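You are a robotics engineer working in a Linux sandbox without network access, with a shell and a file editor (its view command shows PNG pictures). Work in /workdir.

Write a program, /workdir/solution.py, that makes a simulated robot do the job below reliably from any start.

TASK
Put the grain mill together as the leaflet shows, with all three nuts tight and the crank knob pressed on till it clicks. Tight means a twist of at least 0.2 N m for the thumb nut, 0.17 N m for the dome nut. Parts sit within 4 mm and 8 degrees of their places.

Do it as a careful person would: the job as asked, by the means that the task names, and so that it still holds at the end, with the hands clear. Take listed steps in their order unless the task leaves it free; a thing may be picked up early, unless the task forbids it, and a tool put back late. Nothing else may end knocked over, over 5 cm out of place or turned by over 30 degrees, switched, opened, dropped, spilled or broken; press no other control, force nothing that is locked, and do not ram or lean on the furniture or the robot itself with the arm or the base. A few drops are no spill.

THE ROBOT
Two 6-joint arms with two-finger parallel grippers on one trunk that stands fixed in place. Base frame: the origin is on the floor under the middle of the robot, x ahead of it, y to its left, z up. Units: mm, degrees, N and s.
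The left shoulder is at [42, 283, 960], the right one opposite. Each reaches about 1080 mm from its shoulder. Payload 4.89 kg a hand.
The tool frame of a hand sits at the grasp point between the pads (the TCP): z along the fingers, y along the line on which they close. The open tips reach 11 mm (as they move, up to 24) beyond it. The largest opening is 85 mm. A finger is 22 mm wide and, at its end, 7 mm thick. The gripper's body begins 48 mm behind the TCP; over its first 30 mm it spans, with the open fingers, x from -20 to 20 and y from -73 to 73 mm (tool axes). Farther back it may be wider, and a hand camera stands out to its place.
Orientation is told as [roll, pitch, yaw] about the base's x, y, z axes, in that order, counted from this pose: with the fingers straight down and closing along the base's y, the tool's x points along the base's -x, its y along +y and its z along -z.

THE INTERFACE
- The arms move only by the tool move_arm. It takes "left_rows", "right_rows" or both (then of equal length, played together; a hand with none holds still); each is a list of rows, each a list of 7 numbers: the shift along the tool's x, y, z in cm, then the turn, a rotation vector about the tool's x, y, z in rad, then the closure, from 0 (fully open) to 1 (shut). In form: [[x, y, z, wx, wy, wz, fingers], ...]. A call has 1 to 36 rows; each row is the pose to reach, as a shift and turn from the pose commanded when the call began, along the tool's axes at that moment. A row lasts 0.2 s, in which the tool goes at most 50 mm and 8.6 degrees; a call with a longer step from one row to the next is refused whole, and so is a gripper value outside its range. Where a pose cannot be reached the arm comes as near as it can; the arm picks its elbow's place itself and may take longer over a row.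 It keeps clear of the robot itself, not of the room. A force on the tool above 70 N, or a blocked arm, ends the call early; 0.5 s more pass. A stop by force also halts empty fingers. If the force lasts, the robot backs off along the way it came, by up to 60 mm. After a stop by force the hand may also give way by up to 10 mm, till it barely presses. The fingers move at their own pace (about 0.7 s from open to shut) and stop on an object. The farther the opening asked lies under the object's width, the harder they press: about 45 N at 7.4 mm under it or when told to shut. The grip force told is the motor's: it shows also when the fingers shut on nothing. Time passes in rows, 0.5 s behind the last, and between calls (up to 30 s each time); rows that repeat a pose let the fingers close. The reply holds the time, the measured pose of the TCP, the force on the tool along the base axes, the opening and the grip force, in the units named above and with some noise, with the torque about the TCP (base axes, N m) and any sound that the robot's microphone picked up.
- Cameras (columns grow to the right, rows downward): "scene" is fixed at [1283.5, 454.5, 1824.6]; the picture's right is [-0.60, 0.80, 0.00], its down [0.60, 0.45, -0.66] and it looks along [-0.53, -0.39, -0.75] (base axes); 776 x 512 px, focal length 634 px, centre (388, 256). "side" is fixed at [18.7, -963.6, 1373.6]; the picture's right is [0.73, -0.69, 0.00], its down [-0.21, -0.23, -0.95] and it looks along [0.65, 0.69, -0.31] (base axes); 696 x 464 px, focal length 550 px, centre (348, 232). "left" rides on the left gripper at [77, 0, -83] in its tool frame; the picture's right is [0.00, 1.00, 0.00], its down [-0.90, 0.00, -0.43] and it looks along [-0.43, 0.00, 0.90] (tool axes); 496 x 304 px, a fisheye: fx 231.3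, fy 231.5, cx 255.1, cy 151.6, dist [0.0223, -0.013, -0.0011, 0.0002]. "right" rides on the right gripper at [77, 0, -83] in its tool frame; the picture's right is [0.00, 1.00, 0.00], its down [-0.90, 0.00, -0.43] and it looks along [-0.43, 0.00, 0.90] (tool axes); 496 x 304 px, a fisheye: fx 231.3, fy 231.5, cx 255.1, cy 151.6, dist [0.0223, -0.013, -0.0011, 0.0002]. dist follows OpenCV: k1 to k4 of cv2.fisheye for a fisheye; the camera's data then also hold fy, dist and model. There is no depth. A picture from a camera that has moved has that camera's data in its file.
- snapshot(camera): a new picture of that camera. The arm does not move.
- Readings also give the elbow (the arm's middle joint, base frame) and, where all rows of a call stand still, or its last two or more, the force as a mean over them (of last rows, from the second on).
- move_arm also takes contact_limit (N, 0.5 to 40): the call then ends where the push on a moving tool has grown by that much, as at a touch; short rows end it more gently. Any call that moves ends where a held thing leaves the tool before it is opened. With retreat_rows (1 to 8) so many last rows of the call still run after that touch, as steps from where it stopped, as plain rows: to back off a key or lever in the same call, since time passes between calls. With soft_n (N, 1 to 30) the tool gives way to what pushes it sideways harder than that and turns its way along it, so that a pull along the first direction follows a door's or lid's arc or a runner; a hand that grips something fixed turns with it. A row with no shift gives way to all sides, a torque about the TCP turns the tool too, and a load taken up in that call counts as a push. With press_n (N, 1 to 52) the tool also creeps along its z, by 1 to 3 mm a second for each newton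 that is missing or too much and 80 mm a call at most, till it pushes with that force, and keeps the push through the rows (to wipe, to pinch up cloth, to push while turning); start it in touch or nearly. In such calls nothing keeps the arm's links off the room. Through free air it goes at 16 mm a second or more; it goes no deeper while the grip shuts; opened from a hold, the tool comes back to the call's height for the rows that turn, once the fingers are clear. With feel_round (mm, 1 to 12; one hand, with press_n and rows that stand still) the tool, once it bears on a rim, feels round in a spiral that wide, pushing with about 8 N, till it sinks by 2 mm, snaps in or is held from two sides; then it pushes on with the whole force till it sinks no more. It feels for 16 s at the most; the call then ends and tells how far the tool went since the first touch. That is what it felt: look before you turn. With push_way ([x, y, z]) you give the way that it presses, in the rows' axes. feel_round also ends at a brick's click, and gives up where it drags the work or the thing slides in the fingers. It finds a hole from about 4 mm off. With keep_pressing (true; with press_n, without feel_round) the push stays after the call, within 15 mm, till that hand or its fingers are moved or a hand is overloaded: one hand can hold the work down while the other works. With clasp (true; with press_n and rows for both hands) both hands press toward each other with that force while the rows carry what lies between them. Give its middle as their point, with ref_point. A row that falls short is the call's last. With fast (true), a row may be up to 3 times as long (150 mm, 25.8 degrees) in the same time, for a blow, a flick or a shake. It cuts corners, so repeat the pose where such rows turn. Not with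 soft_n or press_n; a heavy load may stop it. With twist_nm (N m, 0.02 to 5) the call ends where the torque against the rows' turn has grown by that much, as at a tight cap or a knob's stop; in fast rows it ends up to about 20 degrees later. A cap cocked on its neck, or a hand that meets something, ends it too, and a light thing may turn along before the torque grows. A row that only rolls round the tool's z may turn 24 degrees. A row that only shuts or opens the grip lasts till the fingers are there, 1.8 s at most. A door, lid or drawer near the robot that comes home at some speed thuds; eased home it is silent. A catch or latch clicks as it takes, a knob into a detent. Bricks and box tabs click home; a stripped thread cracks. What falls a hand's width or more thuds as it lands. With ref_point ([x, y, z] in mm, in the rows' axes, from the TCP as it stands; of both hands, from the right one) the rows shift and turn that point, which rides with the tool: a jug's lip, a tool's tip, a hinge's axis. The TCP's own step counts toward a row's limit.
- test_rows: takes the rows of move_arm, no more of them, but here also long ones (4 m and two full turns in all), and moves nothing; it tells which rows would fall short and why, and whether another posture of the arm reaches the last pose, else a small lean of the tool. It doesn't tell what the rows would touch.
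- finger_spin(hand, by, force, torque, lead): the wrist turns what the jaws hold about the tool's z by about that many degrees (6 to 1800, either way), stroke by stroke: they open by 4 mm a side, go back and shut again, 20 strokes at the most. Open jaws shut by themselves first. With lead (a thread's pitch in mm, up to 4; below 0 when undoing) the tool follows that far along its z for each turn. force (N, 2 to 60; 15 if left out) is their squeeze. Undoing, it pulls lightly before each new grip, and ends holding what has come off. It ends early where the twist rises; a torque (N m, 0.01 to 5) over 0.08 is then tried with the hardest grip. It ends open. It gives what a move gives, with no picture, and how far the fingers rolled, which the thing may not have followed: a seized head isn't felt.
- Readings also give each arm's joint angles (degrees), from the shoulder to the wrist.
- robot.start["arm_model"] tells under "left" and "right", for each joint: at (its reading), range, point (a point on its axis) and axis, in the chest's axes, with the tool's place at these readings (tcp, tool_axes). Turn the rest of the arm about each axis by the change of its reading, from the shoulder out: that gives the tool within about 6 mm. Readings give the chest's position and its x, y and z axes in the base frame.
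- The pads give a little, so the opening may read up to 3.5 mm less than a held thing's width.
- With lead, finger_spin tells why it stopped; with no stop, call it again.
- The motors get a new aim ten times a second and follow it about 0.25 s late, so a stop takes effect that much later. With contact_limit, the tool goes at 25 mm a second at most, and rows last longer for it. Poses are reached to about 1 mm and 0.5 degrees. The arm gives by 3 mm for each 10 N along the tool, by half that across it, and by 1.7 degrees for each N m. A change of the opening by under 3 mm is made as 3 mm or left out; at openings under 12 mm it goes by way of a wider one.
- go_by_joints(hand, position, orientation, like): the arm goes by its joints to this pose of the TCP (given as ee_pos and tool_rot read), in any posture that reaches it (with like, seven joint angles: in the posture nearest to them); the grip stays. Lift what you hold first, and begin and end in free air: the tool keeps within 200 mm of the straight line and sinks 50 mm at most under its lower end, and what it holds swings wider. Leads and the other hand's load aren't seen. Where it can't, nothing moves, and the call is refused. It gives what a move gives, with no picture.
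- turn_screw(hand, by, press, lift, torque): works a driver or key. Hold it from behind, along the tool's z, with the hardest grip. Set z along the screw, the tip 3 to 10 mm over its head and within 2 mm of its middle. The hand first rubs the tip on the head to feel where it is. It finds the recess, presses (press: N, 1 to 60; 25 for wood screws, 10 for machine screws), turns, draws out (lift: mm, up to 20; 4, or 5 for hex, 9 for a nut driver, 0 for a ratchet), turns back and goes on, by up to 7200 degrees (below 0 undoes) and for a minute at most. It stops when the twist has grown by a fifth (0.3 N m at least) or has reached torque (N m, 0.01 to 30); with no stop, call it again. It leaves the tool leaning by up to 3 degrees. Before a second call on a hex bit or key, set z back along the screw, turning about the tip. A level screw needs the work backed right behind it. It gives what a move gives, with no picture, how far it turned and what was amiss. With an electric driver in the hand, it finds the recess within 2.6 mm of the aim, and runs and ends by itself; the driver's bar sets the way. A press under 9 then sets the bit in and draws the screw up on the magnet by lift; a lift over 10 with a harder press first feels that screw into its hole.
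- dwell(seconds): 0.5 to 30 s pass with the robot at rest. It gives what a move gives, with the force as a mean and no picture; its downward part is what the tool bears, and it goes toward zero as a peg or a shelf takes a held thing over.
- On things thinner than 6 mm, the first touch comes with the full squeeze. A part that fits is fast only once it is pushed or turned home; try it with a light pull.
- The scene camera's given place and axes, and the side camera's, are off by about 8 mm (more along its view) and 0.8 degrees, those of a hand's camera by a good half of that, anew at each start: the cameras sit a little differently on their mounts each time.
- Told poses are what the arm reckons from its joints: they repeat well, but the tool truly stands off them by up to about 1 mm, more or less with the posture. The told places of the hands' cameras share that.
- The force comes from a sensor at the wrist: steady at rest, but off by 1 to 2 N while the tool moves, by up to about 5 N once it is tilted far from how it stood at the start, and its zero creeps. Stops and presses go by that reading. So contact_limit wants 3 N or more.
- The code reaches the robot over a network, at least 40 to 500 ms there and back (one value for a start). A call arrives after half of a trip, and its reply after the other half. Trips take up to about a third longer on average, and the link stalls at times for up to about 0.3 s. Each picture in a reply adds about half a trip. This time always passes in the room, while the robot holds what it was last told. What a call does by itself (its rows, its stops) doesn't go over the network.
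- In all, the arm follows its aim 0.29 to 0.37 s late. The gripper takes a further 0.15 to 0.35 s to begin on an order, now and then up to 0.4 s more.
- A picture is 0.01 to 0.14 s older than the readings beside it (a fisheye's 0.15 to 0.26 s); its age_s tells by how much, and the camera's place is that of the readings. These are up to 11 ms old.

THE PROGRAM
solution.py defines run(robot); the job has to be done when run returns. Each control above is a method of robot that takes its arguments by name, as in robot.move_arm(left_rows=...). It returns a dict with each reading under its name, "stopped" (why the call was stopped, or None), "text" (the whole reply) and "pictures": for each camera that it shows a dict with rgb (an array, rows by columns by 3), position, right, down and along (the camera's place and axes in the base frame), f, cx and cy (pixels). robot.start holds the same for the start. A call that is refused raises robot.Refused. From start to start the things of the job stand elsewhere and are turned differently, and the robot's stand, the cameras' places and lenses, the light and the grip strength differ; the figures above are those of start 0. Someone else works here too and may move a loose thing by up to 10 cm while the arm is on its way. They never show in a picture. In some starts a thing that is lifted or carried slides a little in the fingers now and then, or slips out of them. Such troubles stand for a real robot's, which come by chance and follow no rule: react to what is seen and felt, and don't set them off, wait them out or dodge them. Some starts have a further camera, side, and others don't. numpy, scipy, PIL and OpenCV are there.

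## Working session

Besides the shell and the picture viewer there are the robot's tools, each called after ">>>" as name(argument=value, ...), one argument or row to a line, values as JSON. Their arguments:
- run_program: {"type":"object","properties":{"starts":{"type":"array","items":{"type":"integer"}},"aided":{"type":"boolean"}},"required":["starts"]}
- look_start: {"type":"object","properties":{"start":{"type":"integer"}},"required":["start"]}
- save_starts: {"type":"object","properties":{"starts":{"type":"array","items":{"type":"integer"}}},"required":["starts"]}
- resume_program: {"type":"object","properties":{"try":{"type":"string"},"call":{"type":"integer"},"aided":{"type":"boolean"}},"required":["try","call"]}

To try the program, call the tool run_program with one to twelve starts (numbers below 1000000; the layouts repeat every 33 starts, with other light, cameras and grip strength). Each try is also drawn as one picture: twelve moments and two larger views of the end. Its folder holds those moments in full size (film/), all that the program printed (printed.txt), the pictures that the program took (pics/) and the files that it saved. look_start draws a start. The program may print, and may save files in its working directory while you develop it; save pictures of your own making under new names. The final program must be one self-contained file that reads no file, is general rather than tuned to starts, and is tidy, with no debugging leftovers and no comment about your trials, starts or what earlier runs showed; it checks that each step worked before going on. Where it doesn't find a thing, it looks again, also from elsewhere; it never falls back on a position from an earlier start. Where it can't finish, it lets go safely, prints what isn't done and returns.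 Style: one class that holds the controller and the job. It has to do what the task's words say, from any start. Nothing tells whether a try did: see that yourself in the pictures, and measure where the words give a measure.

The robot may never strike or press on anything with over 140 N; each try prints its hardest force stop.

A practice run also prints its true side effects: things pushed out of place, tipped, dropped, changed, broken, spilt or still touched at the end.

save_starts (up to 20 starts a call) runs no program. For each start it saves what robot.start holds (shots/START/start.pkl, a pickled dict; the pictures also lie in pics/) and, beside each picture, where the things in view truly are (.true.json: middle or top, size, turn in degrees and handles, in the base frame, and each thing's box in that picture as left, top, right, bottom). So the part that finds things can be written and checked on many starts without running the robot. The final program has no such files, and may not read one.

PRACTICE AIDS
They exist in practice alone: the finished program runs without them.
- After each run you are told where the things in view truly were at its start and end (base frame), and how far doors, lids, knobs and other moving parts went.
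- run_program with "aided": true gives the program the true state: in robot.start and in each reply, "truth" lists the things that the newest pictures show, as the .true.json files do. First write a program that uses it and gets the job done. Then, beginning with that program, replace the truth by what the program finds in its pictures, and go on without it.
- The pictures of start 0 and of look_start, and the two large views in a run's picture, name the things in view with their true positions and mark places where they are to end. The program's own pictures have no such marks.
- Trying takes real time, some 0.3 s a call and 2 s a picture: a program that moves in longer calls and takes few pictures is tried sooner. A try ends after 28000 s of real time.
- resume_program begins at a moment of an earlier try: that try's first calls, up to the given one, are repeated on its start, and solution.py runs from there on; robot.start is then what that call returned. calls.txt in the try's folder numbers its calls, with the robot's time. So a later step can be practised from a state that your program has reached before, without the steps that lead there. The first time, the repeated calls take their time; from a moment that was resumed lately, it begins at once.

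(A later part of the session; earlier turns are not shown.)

```bash
cd /workdir && export OMP_NUM_THREADS=1 && cat fin.sh && cat mall.sh && time bash mall.sh 2>&1 | tail -40
```

```text
#!/bin/bash
cd /workdir/src && cat a_geom.py b_parts.py c_*.py d_*.py e_motion.py f_*.py g_*.py h_*.py z_final.py > ../solution.py && cd .. && python3 -c "import solution"
export OMP_NUM_THREADS=1; rm -f /tmp/fail_*; (python3 mock.py 'range(33,66,2)' > o0.txt 2>&1 &  python3 mock.py 'range(34,66,2)' > o1.txt 2>&1; wait); cat o0.txt o1.txt | sort -n
0 cpu17 t1431 n395 p154 MOVE[-52.0, 8.0]-91 SHIFT[-60.0, -167.0, 15.0]w30t90 knob:r-8/t8 {}
1 cpu13 t1382 n385 p149 MOVE[-2.0, 4.0]-93 collar:r-21/t14 knob:r-18/t22 {}
2 cpu19 t1459 n400 p160 missing spring MOVE[-13.0, 19.0]-90 MOVE[0.0, 0.0]-86 SHIFT[-20.0, 580.0, 8.0]w5t0 tray:l-0/t0 {}
3 cpu17 t1372 n377 p147 SHIFT[-10.0, 510.0, 9.0]w30t0 feed co:r-8/t10 spring:r-20/t15 feed co:l-15/t30 {}
4 cpu15 t1383 n384 p149 MOVE[2.0, 4.0]-12 collar:r-16/t15 {}
5 cpu14 t1405 n386 p149 MOVE[1.0, 3.0]-91 {}
6 cpu15 t1329 n368 p141 spring:r-16/t28 feed co:r-16/t45 {}
7 cpu14 t1377 n386 p151 MOVE[-5.0, 12.0]2 {}
8 cpu18 t1406 n388 p154 MOVE[-30.0, 13.0]-5 SHIFT[-20.0, 580.0, 10.0]w5t0 tray:l-0/t1 {}
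9 cpu14 t1379 n383 p149 MOVE[2.0, 12.0]3 {}
10 cpu14 t1385 n384 p149 MOVE[-42.0, 14.0]0 crank:r-28/t30 {}
11 cpu38 t1436 n394 p154 MOVE[11.0, 5.0]5 SHIFT[-18.0, 531.0, 9.0]w8t0 crank:l-0/t0 knob:r-21/t18 {}
12 cpu13 t1386 n386 p150 MOVE[1.0, 10.0]80 {}
13 cpu13 t1357 n377 p148 MOVE[-28.0, 8.0]-13 knob:r-17/t36 {}
14 cpu37 t1406 n388 p151 SHIFT[79.0, 688.0, 8.0]w8t0 crank:l-1/t0 {}
15 cpu14 t1352 n381 p149 missing spring MOVE[1.0, 15.0]-12 {}
16 cpu18 t1402 n388 p147 SHIFT[-70.0, -204.0, 15.0]w47t90 knob:r-12/t9 {}
17 cpu14 t1432 n398 p157 MOVE[-3.0, 16.0]-90 MOVE[0.0, 0.0]-85 {}
18 cpu13 t1374 n374 p145 collar:r-41/t36 knob:r-20/t16 {}
19 cpu14 t1422 n396 p155 MOVE[-1.0, 23.0]-90 MOVE[0.0, 0.0]-90 {}
20 cpu14 t1333 n372 p143 {}
21 cpu19 t1420 n396 p154 MOVE[37.0, 1.0]-1 SHIFT[-50.0, -100.0, 18.0]w20t90 collar:r-15/t15 collar:r-19/t30 {}
22 cpu20 t1414 n389 p155 MOVE[-4.0, 25.0]2 SHIFT[-70.0, -204.0, 15.0]w21t90 knob:r-27/t19 {}
24 cpu15 t1393 n386 p149 MOVE[-0.0, 9.0]-10 collar:r-15/t15 {}
25 cpu14 t1362 n375 p143 {}
27 cpu14 t1384 n384 p148 MOVE[3.0, 12.0]7 {}
28 cpu13 t1386 n378 p148 MOVE[-91.0, 33.0]100 knob:r-23/t25 {}
29 cpu14 t1370 n383 p149 MOVE[1.0, 13.0]-9 {}
real	4m6.914s
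user	7m5.229s
sys	0m44.255s
```

```bash
cd /workdir && diff -r src_0420 src | grep -v '^Binary' | head -200
```

```text
diff -r src_0420/b_parts.py src/b_parts.py
117c117
<         box((-88, -103, 0), (88, 103, 8), 12), box((-25, -38, 0), (-25, -38, 20), 4),
---
>         box((-88, -103, 0), (88, 103, 8), 12), box((-25, -35, 0), (-25, -35, 20), 4),
diff -r src_0420/e_motion.py src/e_motion.py
318a319,320
>         if part.name == "spindle":
>             attitudes = [(yaws(30) @ rot_y(90), kind.spins)]
diff -r src_0420/f_look.py src/f_look.py
92c92,93
<                 mats, rests = mats + blocks[:1], rests + blocks[1:]
---
>                 mats.append(blocks[0])
>                 rests += [each for each, solid in zip(blocks[1:], FIXTURES[name].solids[1:]) if solid.half[:2].any()]
diff -r src_0420/g_handle.py src/g_handle.py
52c52,72
<     def make_room(self, part):
---
>     def free_without(self, part, others):
>         """Whether a part could be taken up if these others were not there."""
>         poses = [other.pose for other in others]
>         for other in others:
>             other.pose = None
>         plan = self.plan_step(part) or self.plan_move(part)
>         for other, pose in zip(others, poses):
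>             other.pose = pose
>         return bool(plan)
> 
>     def movers(self, part, moved):
>         """What may be moved to free a part: itself, the neighbours that alone hinder it, and at a pinch any others."""
>         yield part
>         near = [other for other in self.parts.values() if other.seat is None and other.pose is not None
>                 and other.name not in ("body", "spindle", part.name, *moved) and np.linalg.norm(other.pose[0] - part.pose[0]) < 110]
>         near.sort(key=lambda other: np.linalg.norm(other.pose[0] - part.pose[0]))
>         if near and self.free_without(part, near):
>             yield from (other for other in near if self.free_without(part, [other]))
>             yield from near if self.leeway else ()
> 
>     def make_room(self, part, moved):
54,56c74
<         loose = [other for other in self.parts.values() if other.seat is None and other.pose is not None
<                  and other.name not in ("body", "spindle") and np.linalg.norm(other.pose[0] - part.pose[0]) < 110]
<         for other in sorted(loose, key=lambda other: np.linalg.norm(other.pose[0] - part.pose[0])):
---
>         for other in self.movers(part, moved):
62a81
>                 moved.append(other.name)
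70,71c89,90
<         self.leeway = 0
<         for _ in range(7):
---
>         self.leeway, moved = 0, []
>         for _ in range(8):
76c95
<             if not self.make_room(part):
---
>             if not self.make_room(part, moved):
```

```bash
cd /workdir && wc -l o0.txt o1.txt; cut -c1-100 o0.txt; echo; cut -c1-100 o1.txt; sed -n 1,200p mock.py | grep -n "shots\|range\|continue\|except" 
```

```text
  14 o0.txt
  14 o1.txt
  28 total
0 cpu17 t1431 n395 p154 MOVE[-52.0, 8.0]-91 SHIFT[-60.0, -167.0, 15.0]w30t90 knob:r-8/t8 {}
2 cpu19 t1459 n400 p160 missing spring MOVE[-13.0, 19.0]-90 MOVE[0.0, 0.0]-86 SHIFT[-20.0, 580.0, 8.
4 cpu15 t1383 n384 p149 MOVE[2.0, 4.0]-12 collar:r-16/t15 {}
6 cpu15 t1329 n368 p141 spring:r-16/t28 feed co:r-16/t45 {}
8 cpu18 t1406 n388 p154 MOVE[-30.0, 13.0]-5 SHIFT[-20.0, 580.0, 10.0]w5t0 tray:l-0/t1 {}
10 cpu14 t1385 n384 p149 MOVE[-42.0, 14.0]0 crank:r-28/t30 {}
12 cpu13 t1386 n386 p150 MOVE[1.0, 10.0]80 {}
14 cpu37 t1406 n388 p151 SHIFT[79.0, 688.0, 8.0]w8t0 crank:l-1/t0 {}
16 cpu18 t1402 n388 p147 SHIFT[-70.0, -204.0, 15.0]w47t90 knob:r-12/t9 {}
18 cpu13 t1374 n374 p145 collar:r-41/t36 knob:r-20/t16 {}
20 cpu14 t1333 n372 p143 {}
22 cpu20 t1414 n389 p155 MOVE[-4.0, 25.0]2 SHIFT[-70.0, -204.0, 15.0]w21t90 knob:r-27/t19 {}
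24 cpu15 t1393 n386 p149 MOVE[-0.0, 9.0]-10 collar:r-15/t15 {}
28 cpu13 t1386 n378 p148 MOVE[-91.0, 33.0]100 knob:r-23/t25 {}

1 cpu13 t1382 n385 p149 MOVE[-2.0, 4.0]-93 collar:r-21/t14 knob:r-18/t22 {}
3 cpu17 t1372 n377 p147 SHIFT[-10.0, 510.0, 9.0]w30t0 feed co:r-8/t10 spring:r-20/t15 feed co:l-15/t
5 cpu14 t1405 n386 p149 MOVE[1.0, 3.0]-91 {}
7 cpu14 t1377 n386 p151 MOVE[-5.0, 12.0]2 {}
9 cpu14 t1379 n383 p149 MOVE[2.0, 12.0]3 {}
11 cpu38 t1436 n394 p154 MOVE[11.0, 5.0]5 SHIFT[-18.0, 531.0, 9.0]w8t0 crank:l-0/t0 knob:r-21/t18 {}
13 cpu13 t1357 n377 p148 MOVE[-28.0, 8.0]-13 knob:r-17/t36 {}
15 cpu14 t1352 n381 p149 missing spring MOVE[1.0, 15.0]-12 {}
17 cpu14 t1432 n398 p157 MOVE[-3.0, 16.0]-90 MOVE[0.0, 0.0]-85 {}
19 cpu14 t1422 n396 p155 MOVE[-1.0, 23.0]-90 MOVE[0.0, 0.0]-90 {}
21 cpu19 t1420 n396 p154 MOVE[37.0, 1.0]-1 SHIFT[-50.0, -100.0, 18.0]w20t90 collar:r-15/t15 collar:r
25 cpu14 t1362 n375 p143 {}
27 cpu14 t1384 n384 p148 MOVE[3.0, 12.0]7 {}
29 cpu14 t1370 n383 p149 MOVE[1.0, 13.0]-9 {}
6:start0=pickle.load(open('shots/0/start.pkl','rb'))
24:            if rows is None: continue
95:        except (Trouble,Refused) as e:
103:    if st not in F: continue
106:    except Exception: traceback.print_exc(limit=-3)
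```

```bash
cd /workdir && sed -n 295,350p src/e_motion.py; sed -n 1,135p src/g_handle.py
```

```text
        step, kind = STEPS[part.name], part.kind
        return self.plan_grip(part, spun([self.seat_of(step)], kind.fits), step.rise + 2, kind.grips, kind.misfits)

    def free_places(self, part):
        """A few flat places near a part with much room round them."""
        board, blocks = self.fixtures["small board"][0], self.blocks(without=[part.name])
        spots = board + np.stack(np.meshgrid(np.arange(-70, 41, 10), np.arange(-240, 800, 10), [0]), -1).reshape(-1, 3)
        ring = spots[:, None] + circle(min(part.shape.size / 2 + 12, 45), 0, 8)
        floors = np.where(block_offsets(blocks, ring)[0] < 0, blocks[:, -1], 0).max(-1)
        spots[:, 2] = floors.max(1)
        room = np.where(blocks[:, -1] > spots[:, 2:] + 0.1, block_offsets(blocks, spots)[0], 99).min(1) - part.shape.size / 2
        fine = (spots[:, 2] < MAT + 2) & (np.ptp(floors, axis=1) < 1) & (room > 12)
        score = np.where(fine, np.minimum(room, 45) - np.linalg.norm(spots - part.pose[0], axis=1) / 25, -np.inf)
        places = []
        while len(places) < 3 and score.max() > -np.inf:
            places.append(spots[score.argmax()])
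            score[np.linalg.norm(spots - places[-1], axis=1) < 90] = -np.inf
        return places

    def plan_move(self, part):
        """A grip that takes a part to a free place, upright or else lying, from where it can go to its seat."""
        kind, places, step = part.kind, self.free_places(part), STEPS[part.name]
        due = step.on == "body" or self.parts[step.on].seat is not None
        attitudes = [([np.eye(3)], kind.spins)] if kind.round else [(yaws(30), [0])]
        if part.name == "spindle":
            attitudes = [(yaws(30) @ rot_y(90), kind.spins)]
        if kind.round and kind.spare_grips:
            attitudes.append((yaws(45, 271, 90) @ rot_y(90), (0, 180)))
        for matrices, spins in attitudes:
            goals = [(place + resting_offset(part.shape, matrix), matrix) for place in places for matrix in matrices]
            goals = [goal for goal in goals if not due or self.plan_step(Record(**{**vars(part), "pose": goal}))]
            plan = goals and self.plan_grip(part, spun(goals, spins), 40, [*kind.grips, *kind.spare_grips])
            if plan:
                return plan
        return None

    # ------------------------------------------------------------ taking and setting down

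    def still_there(self, plan):
        """Looks at a part from just over its grip and corrects the plan; tells whether the part shows where it was."""
        part = plan.part
        before, after = sights_of(part.views), sights_of([self.look(plan.hand)])
        scene = self.scene([part.name])
        pose = self.keyed(part, refit(part.look, part.pose, before + after, scene).pose)
        if edge_score(part.shape, pose, after) < 0.4 * edge_score(part.shape, pose, before):
            return False
        afloat = hover_height(part.shape, pose, scene)
        pose = raised(pose, -afloat * (abs(afloat) < (4 if part.look.shifts else 2)))
        plan.start, part.pose = compose(compose(pose, inverse(part.pose)), plan.start), pose
        return True

    def reach_for(self, part, planner):
        """Brings an open hand over a part that is still where it was seen; gives the plan for the grip, if there is one."""
        doubted, perched, part.perched = None, part.perched, False
        for _ in range(4):
            plan = part.pose is not None and planner(part)
            if not perched:
                self.locate(part, plan and plan.hand)
                plan = planner(part)
            if not plan:
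                return None
            self.park(OTHER[plan.hand])
            self.closure[plan.hand] = closure_for(plan.grip.width + plan.play)
            self.travel({plan.hand: backed_off(compose(plan.start, plan.grip.pose), 40)}, rest=3)
            if perched or self.still_there(plan) or doubted is not None and np.linalg.norm(doubted - part.pose[0]) < 3:
                return plan
            doubted = part.pose[0]
        raise Trouble(f"the {part.name} does not stay in its place")

    def grasp(self, plan):
        """Goes down onto a part from over its grip and takes it up."""
        part, hand, take = plan.part, plan.hand, compose(plan.start, plan.grip.pose)
        self.glide({hand: take}, 5, contact_limit=8)
        if self.miss(hand, take) < 4:
            self.set_jaws([hand], 0)
        if self.miss(hand, take) > 4 or not -3.5 < self.opening(hand) - plan.grip.width < 2:
            part.misses.append(take)
            raise Trouble(f"the grip on the {part.name} missed")
        planned, part.views = inverse(plan.grip.pose), []
        pose = compose(inverse(self.pose(hand)), plan.start)[0] * [1, 0, 1] + planned[0] * [0, 1, 0], planned[1]
        self.held[hand] = Record(part=part, pose=pose, gripped=pose, width=self.opening(hand), drop=plan.grip.drop,
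                                 origin=plan.start, by_wall=abs(point_of(pose, part.shape.centre)[1]) > 20)
        self.shift(hand, 36 * UP, 8, rest=3 * self.held[hand].by_wall)
        if self.held[hand].by_wall:
            self.look(hand)

    def free_without(self, part, others):
        """Whether a part could be taken up if these others were not there."""
        poses = [other.pose for other in others]
        for other in others:
            other.pose = None
        plan = self.plan_step(part) or self.plan_move(part)
        for other, pose in zip(others, poses):
            other.pose = pose
        return bool(plan)

    def movers(self, part, moved):
        """What may be moved to free a part: itself, the neighbours that alone hinder it, and at a pinch any others."""
        yield part
        near = [other for other in self.parts.values() if other.seat is None and other.pose is not None
                and other.name not in ("body", "spindle", part.name, *moved) and np.linalg.norm(other.pose[0] - part.pose[0]) < 110]
        near.sort(key=lambda other: np.linalg.norm(other.pose[0] - part.pose[0]))
        if near and self.free_without(part, near):
            yield from (other for other in near if self.free_without(part, [other]))
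            yield from near if self.leeway else ()

    def make_room(self, part, moved):
        """Moves a part that cannot be taken straight to its seat, or else what is next to it; tells whether it could."""
        for other in self.movers(part, moved):
            plan = self.plan_move(other) and self.reach_for(other, self.plan_move)
            if plan:
                self.grasp(plan)
                self.held[plan.hand].origin = plan.goal
                self.let_go(plan.hand)
                other.misses = []
                moved.append(other.name)
                return True
        return False

    def pick(self, part):
        """Takes a part up, so that it can go into its seat; gives the hand that holds it.

        Where no room can be made, the fingers are let come nearer to what stands round it."""
        self.leeway, moved = 0, []
        for _ in range(8):
            plan = self.reach_for(part, self.plan_step)
            if plan:
                self.grasp(plan)
                return plan.hand
            if not self.make_room(part, moved):
                self.leeway = min(self.leeway + 2, 6)
        raise Trouble(f"there is no room to grip the {part.name}")

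    def holding_at(self, hand, pose, height=0.0):
        """The tool pose that holds the part so high over a pose."""
        return raised(compose(pose, inverse(self.held[hand].pose)), height)

    def descend(self, hand, goal, gates, lowest):
        """Lets the held part down over a goal till it touches, slowly at the gates; tells how high it then is."""
        heights = np.arange(self.held_pose(hand)[0][2] - goal[0][2], lowest - 1, -1.0)
        if len(heights) > 1:
            slow = (abs(heights[1:, None] - gates).min(1) < 4) | (heights[1:] < lowest + 10)
            positions, matrix = self.holding_at(hand, goal, heights)
            way = positions, np.array([matrix] * len(heights)), np.where(slow, 1.3, 5)
            self.play(self.paced({hand: way}, 1), contact_limit=5)
        return self.held_pose(hand)[0][2] - goal[0][2]

    def release(self, hand):
        hold, pose = self.held[hand], self.held_pose(hand)
        self.held[hand], hold.part.pose = None, pose
        self.set_jaws([hand], max(hold.width + 9, 14))

    def let_go(self, hand):
        """Puts what a hand holds back where it was taken, or takes the fingers off what they grip."""
        hold = self.held[hand]
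        if hold:
            self.travel({hand: self.holding_at(hand, hold.origin, 36)})
            self.descend(hand, hold.origin, vec(30, 12), -4)
            self.release(hand)
        elif self.closure[hand] == 1 and self.opening(hand) > 2:
            self.set_jaws([hand], self.opening(hand) + 9)

    # ------------------------------------------------------------ putting parts in

    def best_spin(self, hand, step):
        """How to turn the held part in its seat, so that the hand has room and reach."""
        hold = self.held[hand]
        kind = hold.part.kind
        puts = self.holding_at(hand, spun([self.seat_of(step)], kind.fits), hold.drop)
        score = self.rate(hand, puts, (hold.width, hold.width + 8), self.blocks(), step.rise + 2)
```

```bash
cd /workdir && ./fin.sh && wc solution.py && grep -n "open(\|print(\|pickle\|truth\|TODO\|debug\|log(" solution.py; awk 'length>130' solution.py | wc -l; awk 'length>140' solution.py; cp solution.py final_0415.py; cp -r src src_final1
```

```text
  2525  16230 136308 solution.py
861:        red, green, blue = np.moveaxis(np.log(np.asarray(rgb) + 8.0), -1, 0)
1147:    band = np.log(grey[-8:].mean(0) + 5)
2437:                print(trouble)
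2450:                    print(trouble)
2521:        print("Not done: " + "; ".join(self.undone) if self.undone else "The mill is put together.")
5
```

>>> run_program(
  starts=[424,425,426,427,428,429,430,431,432,433,434,435],
)

```text
start 424: the program ran to its end; ended at 1464 s after 599 calls; force stops 0; side effects: none; picture: runs/043_start424/film.png
truly, at the start (base frame, mm): mill body middle [776.0, 17.0, 1013.0], turned 170.0 degrees; bed stone middle [707.0, 477.0, 933.0], turned -92.0 degrees; mill spring middle [773.0, -216.0, 933.0], turned -11.0 degrees; runner stone middle [703.0, 357.0, 934.0], turned -92.0 degrees; mill spindle middle [819.0, 308.0, 1011.0], turned -92.0 degrees; feed cone middle [860.0, -205.0, 931.0], turned 6.0 degrees; stone casing middle [819.0, 421.0, 948.0], turned -114.0 degrees; grain hopper middle [723.0, 589.0, 951.0], turned -81.0 degrees; mill bridge middle [750.0, -113.0, 938.0], turned 0.0 degrees; bronze bushing middle [687.0, -243.0, 932.0], turned 101.0 degrees; nylon collar middle [725.0, -290.0, 933.0], turned -90.0 degrees; mill crank middle [740.0, -170.0, 948.0], turned 0.0 degrees; flour tray middle [756.0, 205.0, 946.0], turned -92.0 degrees; thumb nut middle [640.0, -176.0, 925.0], turned 100.0 degrees; thumb nut middle [829.0, -161.0, 930.0], turned 92.0 degrees; dome nut middle [775.0, -290.0, 933.0], turned -90.0 degrees
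truly, at the end (base frame, mm): mill body middle [681.0, 48.0, 1013.0], turned -92.0 degrees; bed stone middle [682.0, 48.0, 1000.0], turned -143.0 degrees; mill spring middle [682.0, 48.0, 1000.0], turned -24.0 degrees; runner stone middle [681.0, 47.0, 1021.0], turned -95.0 degrees; mill spindle middle [681.0, 47.0, 1062.0], turned -95.0 degrees; feed cone middle [682.0, 47.0, 1043.0], turned 33.0 degrees; stone casing middle [681.0, 48.0, 1015.0], turned -148.0 degrees; grain hopper middle [681.0, 47.0, 1061.0], turned -132.0 degrees; mill bridge middle [682.0, 47.0, 1095.0], turned 87.0 degrees; bronze bushing middle [681.0, 46.0, 1100.0], turned 132.0 degrees; nylon collar middle [681.0, 46.0, 1120.0], turned -62.0 degrees; mill crank middle [680.0, 0.0, 1145.0], turned -91.0 degrees; flour tray middle [655.0, 48.0, 948.0], turned -92.0 degrees; thumb nut middle [679.0, -14.0, 1107.0], turned 7.0 degrees; thumb nut middle [684.0, 110.0, 1107.0], turned 81.0 degrees; dome nut middle [681.0, 45.0, 1149.0], turned -57.0 degrees
The mill is put together.

start 425: the program ran to its end; ended at 1654 s after 616 calls; force stops 0; side effects: none; picture: runs/043_start425/film.png
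truly, at the start (base frame, mm): mill body middle [659.0, -83.0, 1013.0], turned -81.0 degrees; bed stone middle [545.0, 423.0, 933.0], turned 110.0 degrees; mill spring middle [730.0, -293.0, 933.0], turned 13.0 degrees; runner stone middle [583.0, 265.0, 934.0], turned -91.0 degrees; mill spindle middle [700.0, 218.0, 1011.0], turned -91.0 degrees; feed cone middle [725.0, -340.0, 934.0], turned -90.0 degrees; stone casing middle [684.0, 318.0, 948.0], turned -91.0 degrees; grain hopper middle [704.0, 465.0, 951.0], turned -74.0 degrees; mill bridge middle [650.0, -213.0, 938.0], turned 0.0 degrees; bronze bushing middle [542.0, -292.0, 925.0], turned 33.0 degrees; nylon collar middle [717.0, -387.0, 933.0], turned 11.0 degrees; mill crank middle [640.0, -270.0, 948.0], turned 0.0 degrees; flour tray middle [666.0, 98.0, 946.0], turned -97.0 degrees; thumb nut middle [603.0, -315.0, 930.0], turned 130.0 degrees; thumb nut middle [547.0, -441.0, 928.0], turned 171.0 degrees; dome nut middle [667.0, -385.0, 933.0], turned 69.0 degrees
truly, at the end (base frame, mm): mill body middle [659.0, -70.0, 1013.0], turned -89.0 degrees; bed stone middle [659.0, -70.0, 1000.0], turned 66.0 degrees; mill spring middle [658.0, -71.0, 1000.0], turned -5.0 degrees; runner stone middle [659.0, -70.0, 1021.0], turned 171.0 degrees; mill spindle middle [659.0, -70.0, 1061.0], turned 175.0 degrees; feed cone middle [659.0, -70.0, 1043.0], turned -24.0 degrees; stone casing middle [659.0, -70.0, 1015.0], turned -109.0 degrees; grain hopper middle [659.0, -71.0, 1061.0], turned -109.0 degrees; mill bridge middle [659.0, -70.0, 1095.0], turned -90.0 degrees; bronze bushing middle [659.0, -70.0, 1100.0], turned 75.0 degrees; nylon collar middle [659.0, -70.0, 1120.0], turned 62.0 degrees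; mill crank middle [658.0, -115.0, 1145.0], turned -91.0 degrees; flour tray middle [633.0, -71.0, 948.0], turned -89.0 degrees; thumb nut middle [658.0, -8.0, 1107.0], turned 147.0 degrees; thumb nut middle [660.0, -132.0, 1107.0], turned -141.0 degrees; dome nut middle [659.0, -70.0, 1149.0], turned -28.0 degrees
the grip on the runner stone missed
the casing is not in its seat
The mill is put together.

start 426: the program ran to its end; ended at 1679 s after 646 calls; force stops 0; side effects: none; picture: runs/043_start426/film.png
truly, at the start (base frame, mm): mill body middle [732.0, -34.0, 1013.0], turned -90.0 degrees; bed stone middle [837.0, 170.0, 933.0], turned 11.0 degrees; mill spring middle [654.0, -291.0, 933.0], turned 22.0 degrees; runner stone middle [649.0, 299.0, 933.0], turned -68.0 degrees; mill spindle middle [814.0, 259.0, 1011.0], turned -91.0 degrees; feed cone middle [785.0, -274.0, 934.0], turned 73.0 degrees; stone casing middle [798.0, 359.0, 948.0], turned -91.0 degrees; grain hopper middle [734.0, 510.0, 951.0], turned -123.0 degrees; mill bridge middle [750.0, -163.0, 938.0], turned 0.0 degrees; bronze bushing middle [725.0, -290.0, 932.0], turned -90.0 degrees; nylon collar middle [725.0, -340.0, 933.0], turned -90.0 degrees; mill crank middle [740.0, -220.0, 948.0], turned 0.0 degrees; flour tray middle [696.0, 144.0, 946.0], turned -97.0 degrees; thumb nut middle [658.0, -359.0, 930.0], turned -69.0 degrees; thumb nut middle [836.0, -233.0, 930.0], turned 112.0 degrees; dome nut middle [859.0, -312.0, 930.0], turned 172.0 degrees
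truly, at the end (base frame, mm): mill body middle [687.0, -20.0, 1013.0], turned -93.0 degrees; mill spring middle [687.0, -20.0, 1000.0], turned 36.0 degrees; runner stone middle [688.0, -20.0, 1021.0], turned -102.0 degrees; mill spindle middle [687.0, -20.0, 1061.0], turned -97.0 degrees; feed cone middle [688.0, -19.0, 1043.0], turned 144.0 degrees; stone casing middle [688.0, -20.0, 1015.0], turned -122.0 degrees; grain hopper middle [688.0, -21.0, 1061.0], turned -168.0 degrees; mill bridge middle [687.0, -20.0, 1095.0], turned 88.0 degrees; bronze bushing middle [687.0, -20.0, 1100.0], turned -77.0 degrees; nylon collar middle [687.0, -20.0, 1120.0], turned -68.0 degrees; mill crank middle [684.0, -66.0, 1145.0], turned -94.0 degrees; flour tray middle [661.0, -19.0, 948.0], turned -93.0 degrees; thumb nut middle [684.0, -82.0, 1107.0], turned -68.0 degrees; thumb nut middle [690.0, 42.0, 1107.0], turned 67.0 degrees; dome nut middle [687.0, -21.0, 1149.0], turned 141.0 degrees; crank knob middle [682.0, -111.0, 1161.0], turned -54.0 degrees
The mill is put together.

start 427: the program ran to its end; ended at 1450 s after 587 calls; force stops 0; side effects: none; picture: runs/043_start427/film.png
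truly, at the start (base frame, mm): mill body middle [650.0, 28.0, 1013.0], turned -95.0 degrees; bed stone middle [576.0, 446.0, 933.0], turned -39.0 degrees; mill spring middle [725.0, -290.0, 933.0], turned -90.0 degrees; runner stone middle [592.0, 350.0, 934.0], turned -90.0 degrees; mill spindle middle [710.0, 305.0, 1011.0], turned -90.0 degrees; feed cone middle [725.0, -240.0, 934.0], turned -90.0 degrees; stone casing middle [692.0, 405.0, 948.0], turned -90.0 degrees; grain hopper middle [692.0, 535.0, 951.0], turned -90.0 degrees; mill bridge middle [650.0, -113.0, 938.0], turned 0.0 degrees; bronze bushing middle [653.0, -283.0, 932.0], turned 116.0 degrees; nylon collar middle [551.0, -188.0, 933.0], turned 65.0 degrees; mill crank middle [640.0, -170.0, 948.0], turned 0.0 degrees; flour tray middle [651.0, 200.0, 946.0], turned -90.0 degrees; thumb nut middle [759.0, -169.0, 924.0], turned 50.0 degrees; thumb nut middle [551.0, -325.0, 926.0], turned -164.0 degrees; dome nut middle [540.0, -241.0, 930.0], turned 137.0 degrees
truly, at the end (base frame, mm): mill body middle [649.0, 26.0, 1013.0], turned -95.0 degrees; bed stone middle [650.0, 26.0, 1000.0], turned -83.0 degrees; mill spring middle [649.0, 25.0, 1000.0], turned -131.0 degrees; runner stone middle [650.0, 26.0, 1021.0], turned -94.0 degrees; mill spindle middle [650.0, 25.0, 1062.0], turned -98.0 degrees; feed cone middle [650.0, 26.0, 1043.0], turned 70.0 degrees; stone casing middle [650.0, 26.0, 1015.0], turned -132.0 degrees; grain hopper middle [649.0, 25.0, 1061.0], turned -136.0 degrees; mill bridge middle [649.0, 26.0, 1095.0], turned 85.0 degrees; bronze bushing middle [650.0, 25.0, 1100.0], turned 130.0 degrees; nylon collar middle [650.0, 24.0, 1120.0], turned 79.0 degrees;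 mill crank middle [646.0, -21.0, 1145.0], turned -95.0 degrees; flour tray middle [623.0, 28.0, 948.0], turned -95.0 degrees; thumb nut middle [655.0, 88.0, 1107.0], turned 23.0 degrees; thumb nut middle [644.0, -35.0, 1107.0], turned -126.0 degrees; dome nut middle [650.0, 24.0, 1149.0], turned 111.0 degrees
the grip on the runner stone missed
The mill is put together.

start 428: the program ran to its end; ended at 1731 s after 718 calls; force stops 0; side effects: none; picture: runs/043_start428/film.png
truly, at the start (base frame, mm): mill body middle [632.0, -39.0, 1013.0], turned -90.0 degrees; bed stone middle [566.0, 510.0, 933.0], turned 0.0 degrees; mill spring middle [749.0, -333.0, 933.0], turned 91.0 degrees; runner stone middle [621.0, 205.0, 934.0], turned 169.0 degrees; mill spindle middle [710.0, 252.0, 1011.0], turned -90.0 degrees; feed cone middle [758.0, -272.0, 931.0], turned 30.0 degrees; stone casing middle [610.0, 392.0, 948.0], turned 117.0 degrees; grain hopper middle [695.0, 549.0, 950.0], turned -60.0 degrees; mill bridge middle [650.0, -163.0, 938.0], turned 0.0 degrees; bronze bushing middle [771.0, -185.0, 927.0], turned 85.0 degrees; nylon collar middle [625.0, -340.0, 933.0], turned -90.0 degrees; mill crank middle [640.0, -220.0, 948.0], turned 0.0 degrees; flour tray middle [735.0, 140.0, 946.0], turned 3.0 degrees; thumb nut middle [608.0, -274.0, 930.0], turned -15.0 degrees; thumb nut middle [554.0, -232.0, 930.0], turned -76.0 degrees; dome nut middle [708.0, -331.0, 933.0], turned 0.0 degrees
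truly, at the end (base frame, mm): mill body middle [638.0, -22.0, 1013.0], turned -92.0 degrees; bed stone middle [638.0, -21.0, 1000.0], turned -50.0 degrees; mill spring middle [638.0, -22.0, 1000.0], turned 87.0 degrees; runner stone middle [638.0, -22.0, 1021.0], turned -10.0 degrees; mill spindle middle [638.0, -22.0, 1061.0], turned 84.0 degrees; feed cone middle [638.0, -21.0, 1043.0], turned -118.0 degrees; stone casing middle [638.0, -22.0, 1015.0], turned 85.0 degrees; grain hopper middle [639.0, -22.0, 1061.0], turned -121.0 degrees; mill bridge middle [638.0, -22.0, 1095.0], turned -92.0 degrees; bronze bushing middle [638.0, -22.0, 1100.0], turned 73.0 degrees; nylon collar middle [638.0, -22.0, 1120.0], turned -47.0 degrees; mill crank middle [637.0, -67.0, 1145.0], turned -92.0 degrees; flour tray middle [611.0, -22.0, 948.0], turned -92.0 degrees; thumb nut middle [636.0, -84.0, 1107.0], turned -41.0 degrees; thumb nut middle [640.0, 40.0, 1107.0], turned -78.0 degrees; dome nut middle [638.0, -22.0, 1149.0], turned 155.0 degrees
the bed stone slipped out of the fingers
the tray slipped out of the fingers
The mill is put together.

start 429: the program ran to its end; ended at 1602 s after 593 calls; force stops 0; side effects: none; picture: runs/043_start429/film.png
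truly, at the start (base frame, mm): mill body middle [737.0, -29.0, 1013.0], turned 1.0 degrees; bed stone middle [659.0, 486.0, 933.0], turned 51.0 degrees; mill spring middle [843.0, -343.0, 933.0], turned 118.0 degrees; runner stone middle [657.0, 344.0, 934.0], turned -176.0 degrees; mill spindle middle [810.0, 255.0, 1011.0], turned -90.0 degrees; feed cone middle [825.0, -290.0, 934.0], turned -90.0 degrees; stone casing middle [792.0, 355.0, 948.0], turned -90.0 degrees; grain hopper middle [792.0, 485.0, 951.0], turned -90.0 degrees; mill bridge middle [750.0, -163.0, 938.0], turned 0.0 degrees; bronze bushing middle [736.0, -334.0, 932.0], turned 94.0 degrees; nylon collar middle [762.0, -261.0, 933.0], turned 162.0 degrees; mill crank middle [740.0, -220.0, 948.0], turned 0.0 degrees; flour tray middle [751.0, 150.0, 946.0], turned -90.0 degrees; thumb nut middle [655.0, -266.0, 930.0], turned 89.0 degrees; thumb nut middle [673.0, -333.0, 930.0], turned 11.0 degrees; dome nut middle [775.0, -340.0, 933.0], turned -90.0 degrees
truly, at the end (base frame, mm): mill body middle [687.0, -13.0, 1013.0], turned -89.0 degrees; bed stone middle [686.0, -12.0, 1000.0], turned 6.0 degrees; mill spring middle [685.0, -12.0, 1000.0], turned -179.0 degrees; runner stone middle [687.0, -12.0, 1021.0], turned 172.0 degrees; mill spindle middle [687.0, -13.0, 1061.0], turned -94.0 degrees; feed cone middle [687.0, -12.0, 1043.0], turned -29.0 degrees; stone casing middle [687.0, -13.0, 1015.0], turned -112.0 degrees; grain hopper middle [687.0, -14.0, 1061.0], turned -129.0 degrees; mill bridge middle [687.0, -13.0, 1095.0], turned 91.0 degrees; bronze bushing middle [686.0, -13.0, 1100.0], turned 126.0 degrees; nylon collar middle [686.0, -13.0, 1120.0], turned -174.0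 degrees; mill crank middle [686.0, -58.0, 1145.0], turned -90.0 degrees; flour tray middle [660.0, -14.0, 948.0], turned -89.0 degrees; thumb nut middle [688.0, -75.0, 1107.0], turned 67.0 degrees; thumb nut middle [686.0, 49.0, 1107.0], turned 20.0 degrees; dome nut middle [686.0, -13.0, 1149.0], turned -93.0 degrees
The mill is put together.

start 430: the program ran to its end; ended at 1547 s after 571 calls; force stops 0; side effects: none; picture: runs/043_start430/film.png
truly, at the start (base frame, mm): mill body middle [657.0, -74.0, 1013.0], turned 3.0 degrees; bed stone middle [609.0, 442.0, 932.0], turned 33.0 degrees; mill spring middle [775.0, -390.0, 933.0], turned -90.0 degrees; runner stone middle [645.0, 267.0, 934.0], turned -94.0 degrees; mill spindle middle [760.0, 214.0, 1011.0], turned -94.0 degrees; feed cone middle [808.0, -335.0, 931.0], turned -17.0 degrees; stone casing middle [749.0, 315.0, 948.0], turned -94.0 degrees; grain hopper middle [759.0, 445.0, 951.0], turned -94.0 degrees; mill bridge middle [700.0, -213.0, 938.0], turned 0.0 degrees; bronze bushing middle [675.0, -340.0, 932.0], turned -90.0 degrees; nylon collar middle [823.0, -203.0, 925.0], turned -96.0 degrees; mill crank middle [690.0, -270.0, 948.0], turned 0.0 degrees; flour tray middle [693.0, 114.0, 946.0], turned -94.0 degrees; thumb nut middle [590.0, -324.0, 924.0], turned 143.0 degrees; thumb nut middle [728.0, -377.0, 930.0], turned -92.0 degrees; dome nut middle [721.0, -329.0, 933.0], turned 11.0 degrees
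truly, at the end (base frame, mm): mill body middle [654.0, -70.0, 1013.0], turned -90.0 degrees; bed stone middle [654.0, -69.0, 1000.0], turned -22.0 degrees; mill spring middle [653.0, -70.0, 1000.0], turned -91.0 degrees; runner stone middle [655.0, -70.0, 1021.0], turned 172.0 degrees; mill spindle middle [655.0, -70.0, 1062.0], turned 175.0 degrees; feed cone middle [655.0, -70.0, 1043.0], turned -83.0 degrees; stone casing middle [654.0, -70.0, 1015.0], turned -125.0 degrees; grain hopper middle [654.0, -69.0, 1061.0], turned -135.0 degrees; mill bridge middle [655.0, -70.0, 1095.0], turned 90.0 degrees; bronze bushing middle [654.0, -70.0, 1100.0], turned -65.0 degrees; nylon collar middle [654.0, -70.0, 1120.0], turned 124.0 degrees; mill crank middle [654.0, -116.0, 1145.0], turned -91.0 degrees; flour tray middle [628.0, -71.0, 948.0], turned -90.0 degrees; thumb nut middle [654.0, -8.0, 1107.0], turned 139.0 degrees; thumb nut middle [655.0, -132.0, 1107.0], turned -112.0 degrees; dome nut middle [654.0, -71.0, 1149.0], turned -77.0 degrees
The mill is put together.

start 431: the program ran to its end; ended at 1886 s after 682 calls; force stops 0; side effects: none; picture: runs/043_start431/film.png
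truly, at the start (base frame, mm): mill body middle [677.0, 61.0, 1013.0], turned 86.0 degrees; bed stone middle [572.0, 586.0, 933.0], turned 44.0 degrees; mill spring middle [773.0, -144.0, 927.0], turned -91.0 degrees; runner stone middle [749.0, 236.0, 934.0], turned -103.0 degrees; mill spindle middle [736.0, 363.0, 1011.0], turned -90.0 degrees; feed cone middle [725.0, -190.0, 934.0], turned -90.0 degrees; stone casing middle [639.0, 415.0, 948.0], turned -81.0 degrees; grain hopper middle [716.0, 593.0, 951.0], turned -90.0 degrees; mill bridge middle [650.0, -63.0, 938.0], turned 0.0 degrees; bronze bushing middle [675.0, -231.0, 932.0], turned -137.0 degrees; nylon collar middle [625.0, -240.0, 933.0], turned -90.0 degrees; mill crank middle [640.0, -120.0, 948.0], turned 0.0 degrees; flour tray middle [619.0, 255.0, 946.0], turned 12.0 degrees; thumb nut middle [540.0, -168.0, 924.0], turned 48.0 degrees; thumb nut middle [575.0, -242.0, 930.0], turned -90.0 degrees; dome nut middle [748.0, -247.0, 933.0], turned -59.0 degrees
truly, at the end (base frame, mm): mill body middle [665.0, 82.0, 1013.0], turned -90.0 degrees; bed stone middle [666.0, 82.0, 1000.0], turned -2.0 degrees; mill spring middle [666.0, 81.0, 1000.0], turned -71.0 degrees; runner stone middle [666.0, 82.0, 1021.0], turned 174.0 degrees; mill spindle middle [666.0, 81.0, 1062.0], turned 176.0 degrees; feed cone middle [666.0, 82.0, 1043.0], turned -53.0 degrees; stone casing middle [666.0, 82.0, 1015.0], turned -126.0 degrees; grain hopper middle [665.0, 81.0, 1061.0], turned -144.0 degrees; mill bridge middle [665.0, 82.0, 1095.0], turned 89.0 degrees; bronze bushing middle [666.0, 81.0, 1100.0], turned -166.0 degrees; nylon collar middle [666.0, 81.0, 1120.0], turned -66.0 degrees; mill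 crank middle [666.0, 35.0, 1145.0], turned -90.0 degrees; flour tray middle [639.0, 83.0, 948.0], turned -90.0 degrees; thumb nut middle [666.0, 144.0, 1107.0], turned 55.0 degrees; thumb nut middle [665.0, 20.0, 1107.0], turned -95.0 degrees; dome nut middle [666.0, 80.0, 1149.0], turned -138.0 degrees
the casing is not in its seat
The mill is put together.

start 432: the program ran to its end; ended at 1509 s after 596 calls; force stops 0; side effects: none; picture: runs/043_start432/film.png
truly, at the start (base frame, mm): mill body middle [662.0, 91.0, 1013.0], turned -90.0 degrees; bed stone middle [573.0, 642.0, 933.0], turned -65.0 degrees; mill spring middle [776.0, -212.0, 927.0], turned -81.0 degrees; runner stone middle [555.0, 411.0, 934.0], turned -95.0 degrees; mill spindle middle [710.0, 377.0, 1011.0], turned -90.0 degrees; feed cone middle [759.0, -172.0, 931.0], turned -45.0 degrees; stone casing middle [730.0, 480.0, 948.0], turned 95.0 degrees; grain hopper middle [693.0, 607.0, 951.0], turned -90.0 degrees; mill bridge middle [640.0, -51.0, 938.0], turned 4.0 degrees; bronze bushing middle [624.0, -179.0, 932.0], turned -86.0 degrees; nylon collar middle [628.0, -229.0, 933.0], turned -86.0 degrees; mill crank middle [634.0, -109.0, 948.0], turned 4.0 degrees; flour tray middle [618.0, 263.0, 946.0], turned 79.0 degrees; thumb nut middle [574.0, -186.0, 930.0], turned 81.0 degrees; thumb nut middle [565.0, -234.0, 930.0], turned -31.0 degrees; dome nut middle [678.0, -226.0, 933.0], turned -86.0 degrees
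truly, at the end (base frame, mm): mill body middle [664.0, 91.0, 1013.0], turned -91.0 degrees; bed stone middle [665.0, 91.0, 1000.0], turned -125.0 degrees; mill spring middle [665.0, 91.0, 1000.0], turned -13.0 degrees; runner stone middle [665.0, 91.0, 1021.0], turned 83.0 degrees; mill spindle middle [665.0, 90.0, 1062.0], turned 86.0 degrees; feed cone middle [664.0, 91.0, 1043.0], turned -161.0 degrees; stone casing middle [665.0, 90.0, 1015.0], turned 67.0 degrees; grain hopper middle [665.0, 89.0, 1061.0], turned -141.0 degrees; mill bridge middle [664.0, 91.0, 1095.0], turned 88.0 degrees; bronze bushing middle [665.0, 90.0, 1100.0], turned -60.0 degrees; nylon collar middle [665.0, 90.0, 1120.0], turned -73.0 degrees; mill crank middle [665.0, 44.0, 1145.0], turned -90.0 degrees; flour tray middle [638.0, 93.0, 948.0], turned -91.0 degrees; thumb nut middle [666.0, 153.0, 1107.0], turned 92.0 degrees; thumb nut middle [663.0, 29.0, 1107.0], turned -46.0 degrees; dome nut middle [665.0, 89.0, 1149.0], turned 148.0 degrees
the crank slipped out of the fingers
The mill is put together.

start 433: the program ran to its end; ended at 1554 s after 609 calls; force stops 0; side effects: none; picture: runs/043_start433/film.png
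truly, at the start (base frame, mm): mill body middle [683.0, -75.0, 1013.0], turned -78.0 degrees; bed stone middle [646.0, 379.0, 933.0], turned -92.0 degrees; mill spring middle [799.0, -389.0, 933.0], turned 89.0 degrees; runner stone middle [642.0, 259.0, 934.0], turned -92.0 degrees; mill spindle middle [758.0, 210.0, 1011.0], turned -92.0 degrees; feed cone middle [775.0, -340.0, 934.0], turned -90.0 degrees; stone casing middle [744.0, 310.0, 948.0], turned -92.0 degrees; grain hopper middle [754.0, 490.0, 951.0], turned 92.0 degrees; mill bridge middle [700.0, -213.0, 938.0], turned 0.0 degrees; bronze bushing middle [683.0, -382.0, 932.0], turned -61.0 degrees; nylon collar middle [734.0, -298.0, 933.0], turned -2.0 degrees; mill crank middle [647.0, -279.0, 947.0], turned 178.0 degrees; flour tray middle [706.0, 101.0, 946.0], turned 95.0 degrees; thumb nut middle [625.0, -335.0, 930.0], turned -90.0 degrees; thumb nut middle [686.0, -326.0, 930.0], turned -177.0 degrees; dome nut middle [725.0, -390.0, 933.0], turned -90.0 degrees
truly, at the end (base frame, mm): mill body middle [687.0, -76.0, 1013.0], turned -89.0 degrees; bed stone middle [687.0, -77.0, 1000.0], turned -125.0 degrees; mill spring middle [686.0, -76.0, 1000.0], turned 83.0 degrees; runner stone middle [687.0, -76.0, 1021.0], turned 173.0 degrees; mill spindle middle [687.0, -76.0, 1062.0], turned 177.0 degrees; feed cone middle [687.0, -76.0, 1043.0], turned -82.0 degrees; stone casing middle [687.0, -76.0, 1015.0], turned -120.0 degrees; grain hopper middle [687.0, -76.0, 1061.0], turned 50.0 degrees; mill bridge middle [688.0, -76.0, 1095.0], turned -89.0 degrees; bronze bushing middle [687.0, -77.0, 1100.0], turned -44.0 degrees; nylon collar middle [687.0, -77.0, 1120.0], turned 16.0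 degrees; mill crank middle [687.0, -122.0, 1145.0], turned -90.0 degrees; flour tray middle [661.0, -77.0, 948.0], turned -89.0 degrees; thumb nut middle [688.0, -138.0, 1107.0], turned -93.0 degrees; thumb nut middle [686.0, -14.0, 1107.0], turned 143.0 degrees; dome nut middle [687.0, -77.0, 1149.0], turned 165.0 degrees
the second thumb nut slipped out of the fingers
The mill is put together.

start 434: the program ran to its end; ended at 1645 s after 662 calls; force stops 1, the hardest at 70 N; side effects: none; picture: runs/043_start434/film.png
truly, at the start (base frame, mm): mill body middle [685.0, -23.0, 1013.0], turned 1.0 degrees; bed stone middle [563.0, 496.0, 933.0], turned -53.0 degrees; mill spring middle [725.0, -340.0, 933.0], turned -90.0 degrees; runner stone middle [568.0, 325.0, 934.0], turned 26.0 degrees; mill spindle middle [710.0, 255.0, 1011.0], turned -90.0 degrees; feed cone middle [743.0, -253.0, 934.0], turned 87.0 degrees; stone casing middle [730.0, 399.0, 948.0], turned -172.0 degrees; grain hopper middle [699.0, 546.0, 951.0], turned -103.0 degrees; mill bridge middle [650.0, -163.0, 938.0], turned 0.0 degrees; bronze bushing middle [552.0, -246.0, 932.0], turned 89.0 degrees; nylon collar middle [625.0, -340.0, 933.0], turned -90.0 degrees; mill crank middle [640.0, -220.0, 948.0], turned 0.0 degrees; flour tray middle [651.0, 150.0, 946.0], turned -90.0 degrees; thumb nut middle [603.0, -286.0, 930.0], turned -114.0 degrees; thumb nut middle [553.0, -354.0, 930.0], turned 56.0 degrees; dome nut middle [675.0, -340.0, 933.0], turned -90.0 degrees
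truly, at the end (base frame, mm): mill body middle [684.0, -19.0, 1013.0], turned -89.0 degrees; bed stone middle [683.0, -18.0, 1000.0], turned -100.0 degrees; mill spring middle [683.0, -18.0, 1000.0], turned -78.0 degrees; runner stone middle [683.0, -19.0, 1021.0], turned -8.0 degrees; mill spindle middle [683.0, -19.0, 1061.0], turned -93.0 degrees; feed cone middle [683.0, -18.0, 1043.0], turned -164.0 degrees; stone casing middle [684.0, -18.0, 1015.0], turned 159.0 degrees; grain hopper middle [685.0, -18.0, 1061.0], turned -145.0 degrees; mill bridge middle [684.0, -19.0, 1095.0], turned 91.0 degrees; bronze bushing middle [683.0, -19.0, 1100.0], turned 106.0 degrees; nylon collar middle [683.0, -19.0, 1120.0], turned -64.0 degrees; mill crank middle [683.0, -65.0, 1145.0], turned -90.0 degrees; flour tray middle [657.0, -20.0, 948.0], turned -89.0 degrees; thumb nut middle [683.0, 43.0, 1107.0], turned -99.0 degrees; thumb nut middle [685.0, -81.0, 1107.0], turned 44.0 degrees; dome nut middle [683.0, -20.0, 1149.0], turned -61.0 degrees
the spring has slid in the fingers
the dome nut slipped out of the fingers
The mill is put together.

start 435: the program ran to its end; ended at 1419 s after 577 calls; force stops 0; side effects: none; picture: runs/043_start435/film.png
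truly, at the start (base frame, mm): mill body middle [752.0, -122.0, 1013.0], turned -88.0 degrees; bed stone middle [658.0, 178.0, 933.0], turned 81.0 degrees; mill spring middle [861.0, -440.0, 929.0], turned -163.0 degrees; runner stone middle [670.0, 417.0, 934.0], turned 8.0 degrees; mill spindle middle [810.0, 155.0, 1011.0], turned -90.0 degrees; feed cone middle [825.0, -390.0, 934.0], turned -90.0 degrees; stone casing middle [792.0, 255.0, 948.0], turned -90.0 degrees; grain hopper middle [792.0, 385.0, 951.0], turned -90.0 degrees; mill bridge middle [750.0, -263.0, 938.0], turned 0.0 degrees; bronze bushing middle [658.0, -315.0, 932.0], turned 96.0 degrees; nylon collar middle [824.0, -317.0, 933.0], turned -170.0 degrees; mill crank middle [740.0, -320.0, 948.0], turned 0.0 degrees; flour tray middle [751.0, 50.0, 946.0], turned -90.0 degrees; thumb nut middle [657.0, -386.0, 930.0], turned -145.0 degrees; thumb nut middle [729.0, -448.0, 930.0], turned -79.0 degrees; dome nut middle [708.0, -398.0, 933.0], turned 112.0 degrees
truly, at the end (base frame, mm): mill body middle [751.0, -121.0, 1013.0], turned -88.0 degrees; bed stone middle [751.0, -121.0, 1000.0], turned 60.0 degrees; runner stone middle [751.0, -121.0, 1021.0], turned -6.0 degrees; mill spindle middle [751.0, -122.0, 1062.0], turned -94.0 degrees; feed cone middle [751.0, -121.0, 1043.0], turned 44.0 degrees; stone casing middle [752.0, -122.0, 1015.0], turned -121.0 degrees; grain hopper middle [752.0, -121.0, 1061.0], turned -138.0 degrees; mill bridge middle [751.0, -122.0, 1095.0], turned 92.0 degrees; bronze bushing middle [751.0, -122.0, 1100.0], turned 107.0 degrees; nylon collar middle [751.0, -123.0, 1120.0], turned -163.0 degrees; mill crank middle [751.0, -168.0, 1145.0], turned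 -90.0 degrees; flour tray middle [725.0, -123.0, 948.0], turned -88.0 degrees; thumb nut middle [753.0, -183.0, 1107.0], turned -160.0 degrees; thumb nut middle [749.0, -59.0, 1107.0], turned -44.0 degrees; dome nut middle [751.0, -123.0, 1149.0], turned 104.0 degrees; crank knob middle [751.0, -214.0, 1161.0], turned -83.0 degrees
The mill is put together.
```

```bash
cd /workdir && ls runs/043_start434 runs/043_start434/film | head -50; grep -n -i "force\|stop" runs/043_start434/calls.txt | head -20; head -5 runs/043_start434/calls.txt
```

```text
runs/043_start434:
calls.txt
film
film.png
pics
printed.txt
solution.py

runs/043_start434/film:
00_0s.png
01_69s.png
02_146s.png
03_191s.png
04_279s.png
05_401s.png
06_551s.png
07_761s.png
08_1048s.png
09_1229s.png
10_1439s.png
11_1645s.png
1 2.7 s move_arm
2 2.8 s snapshot
3 3.0 s snapshot
4 6.4 s move_arm
5 6.5 s snapshot
```

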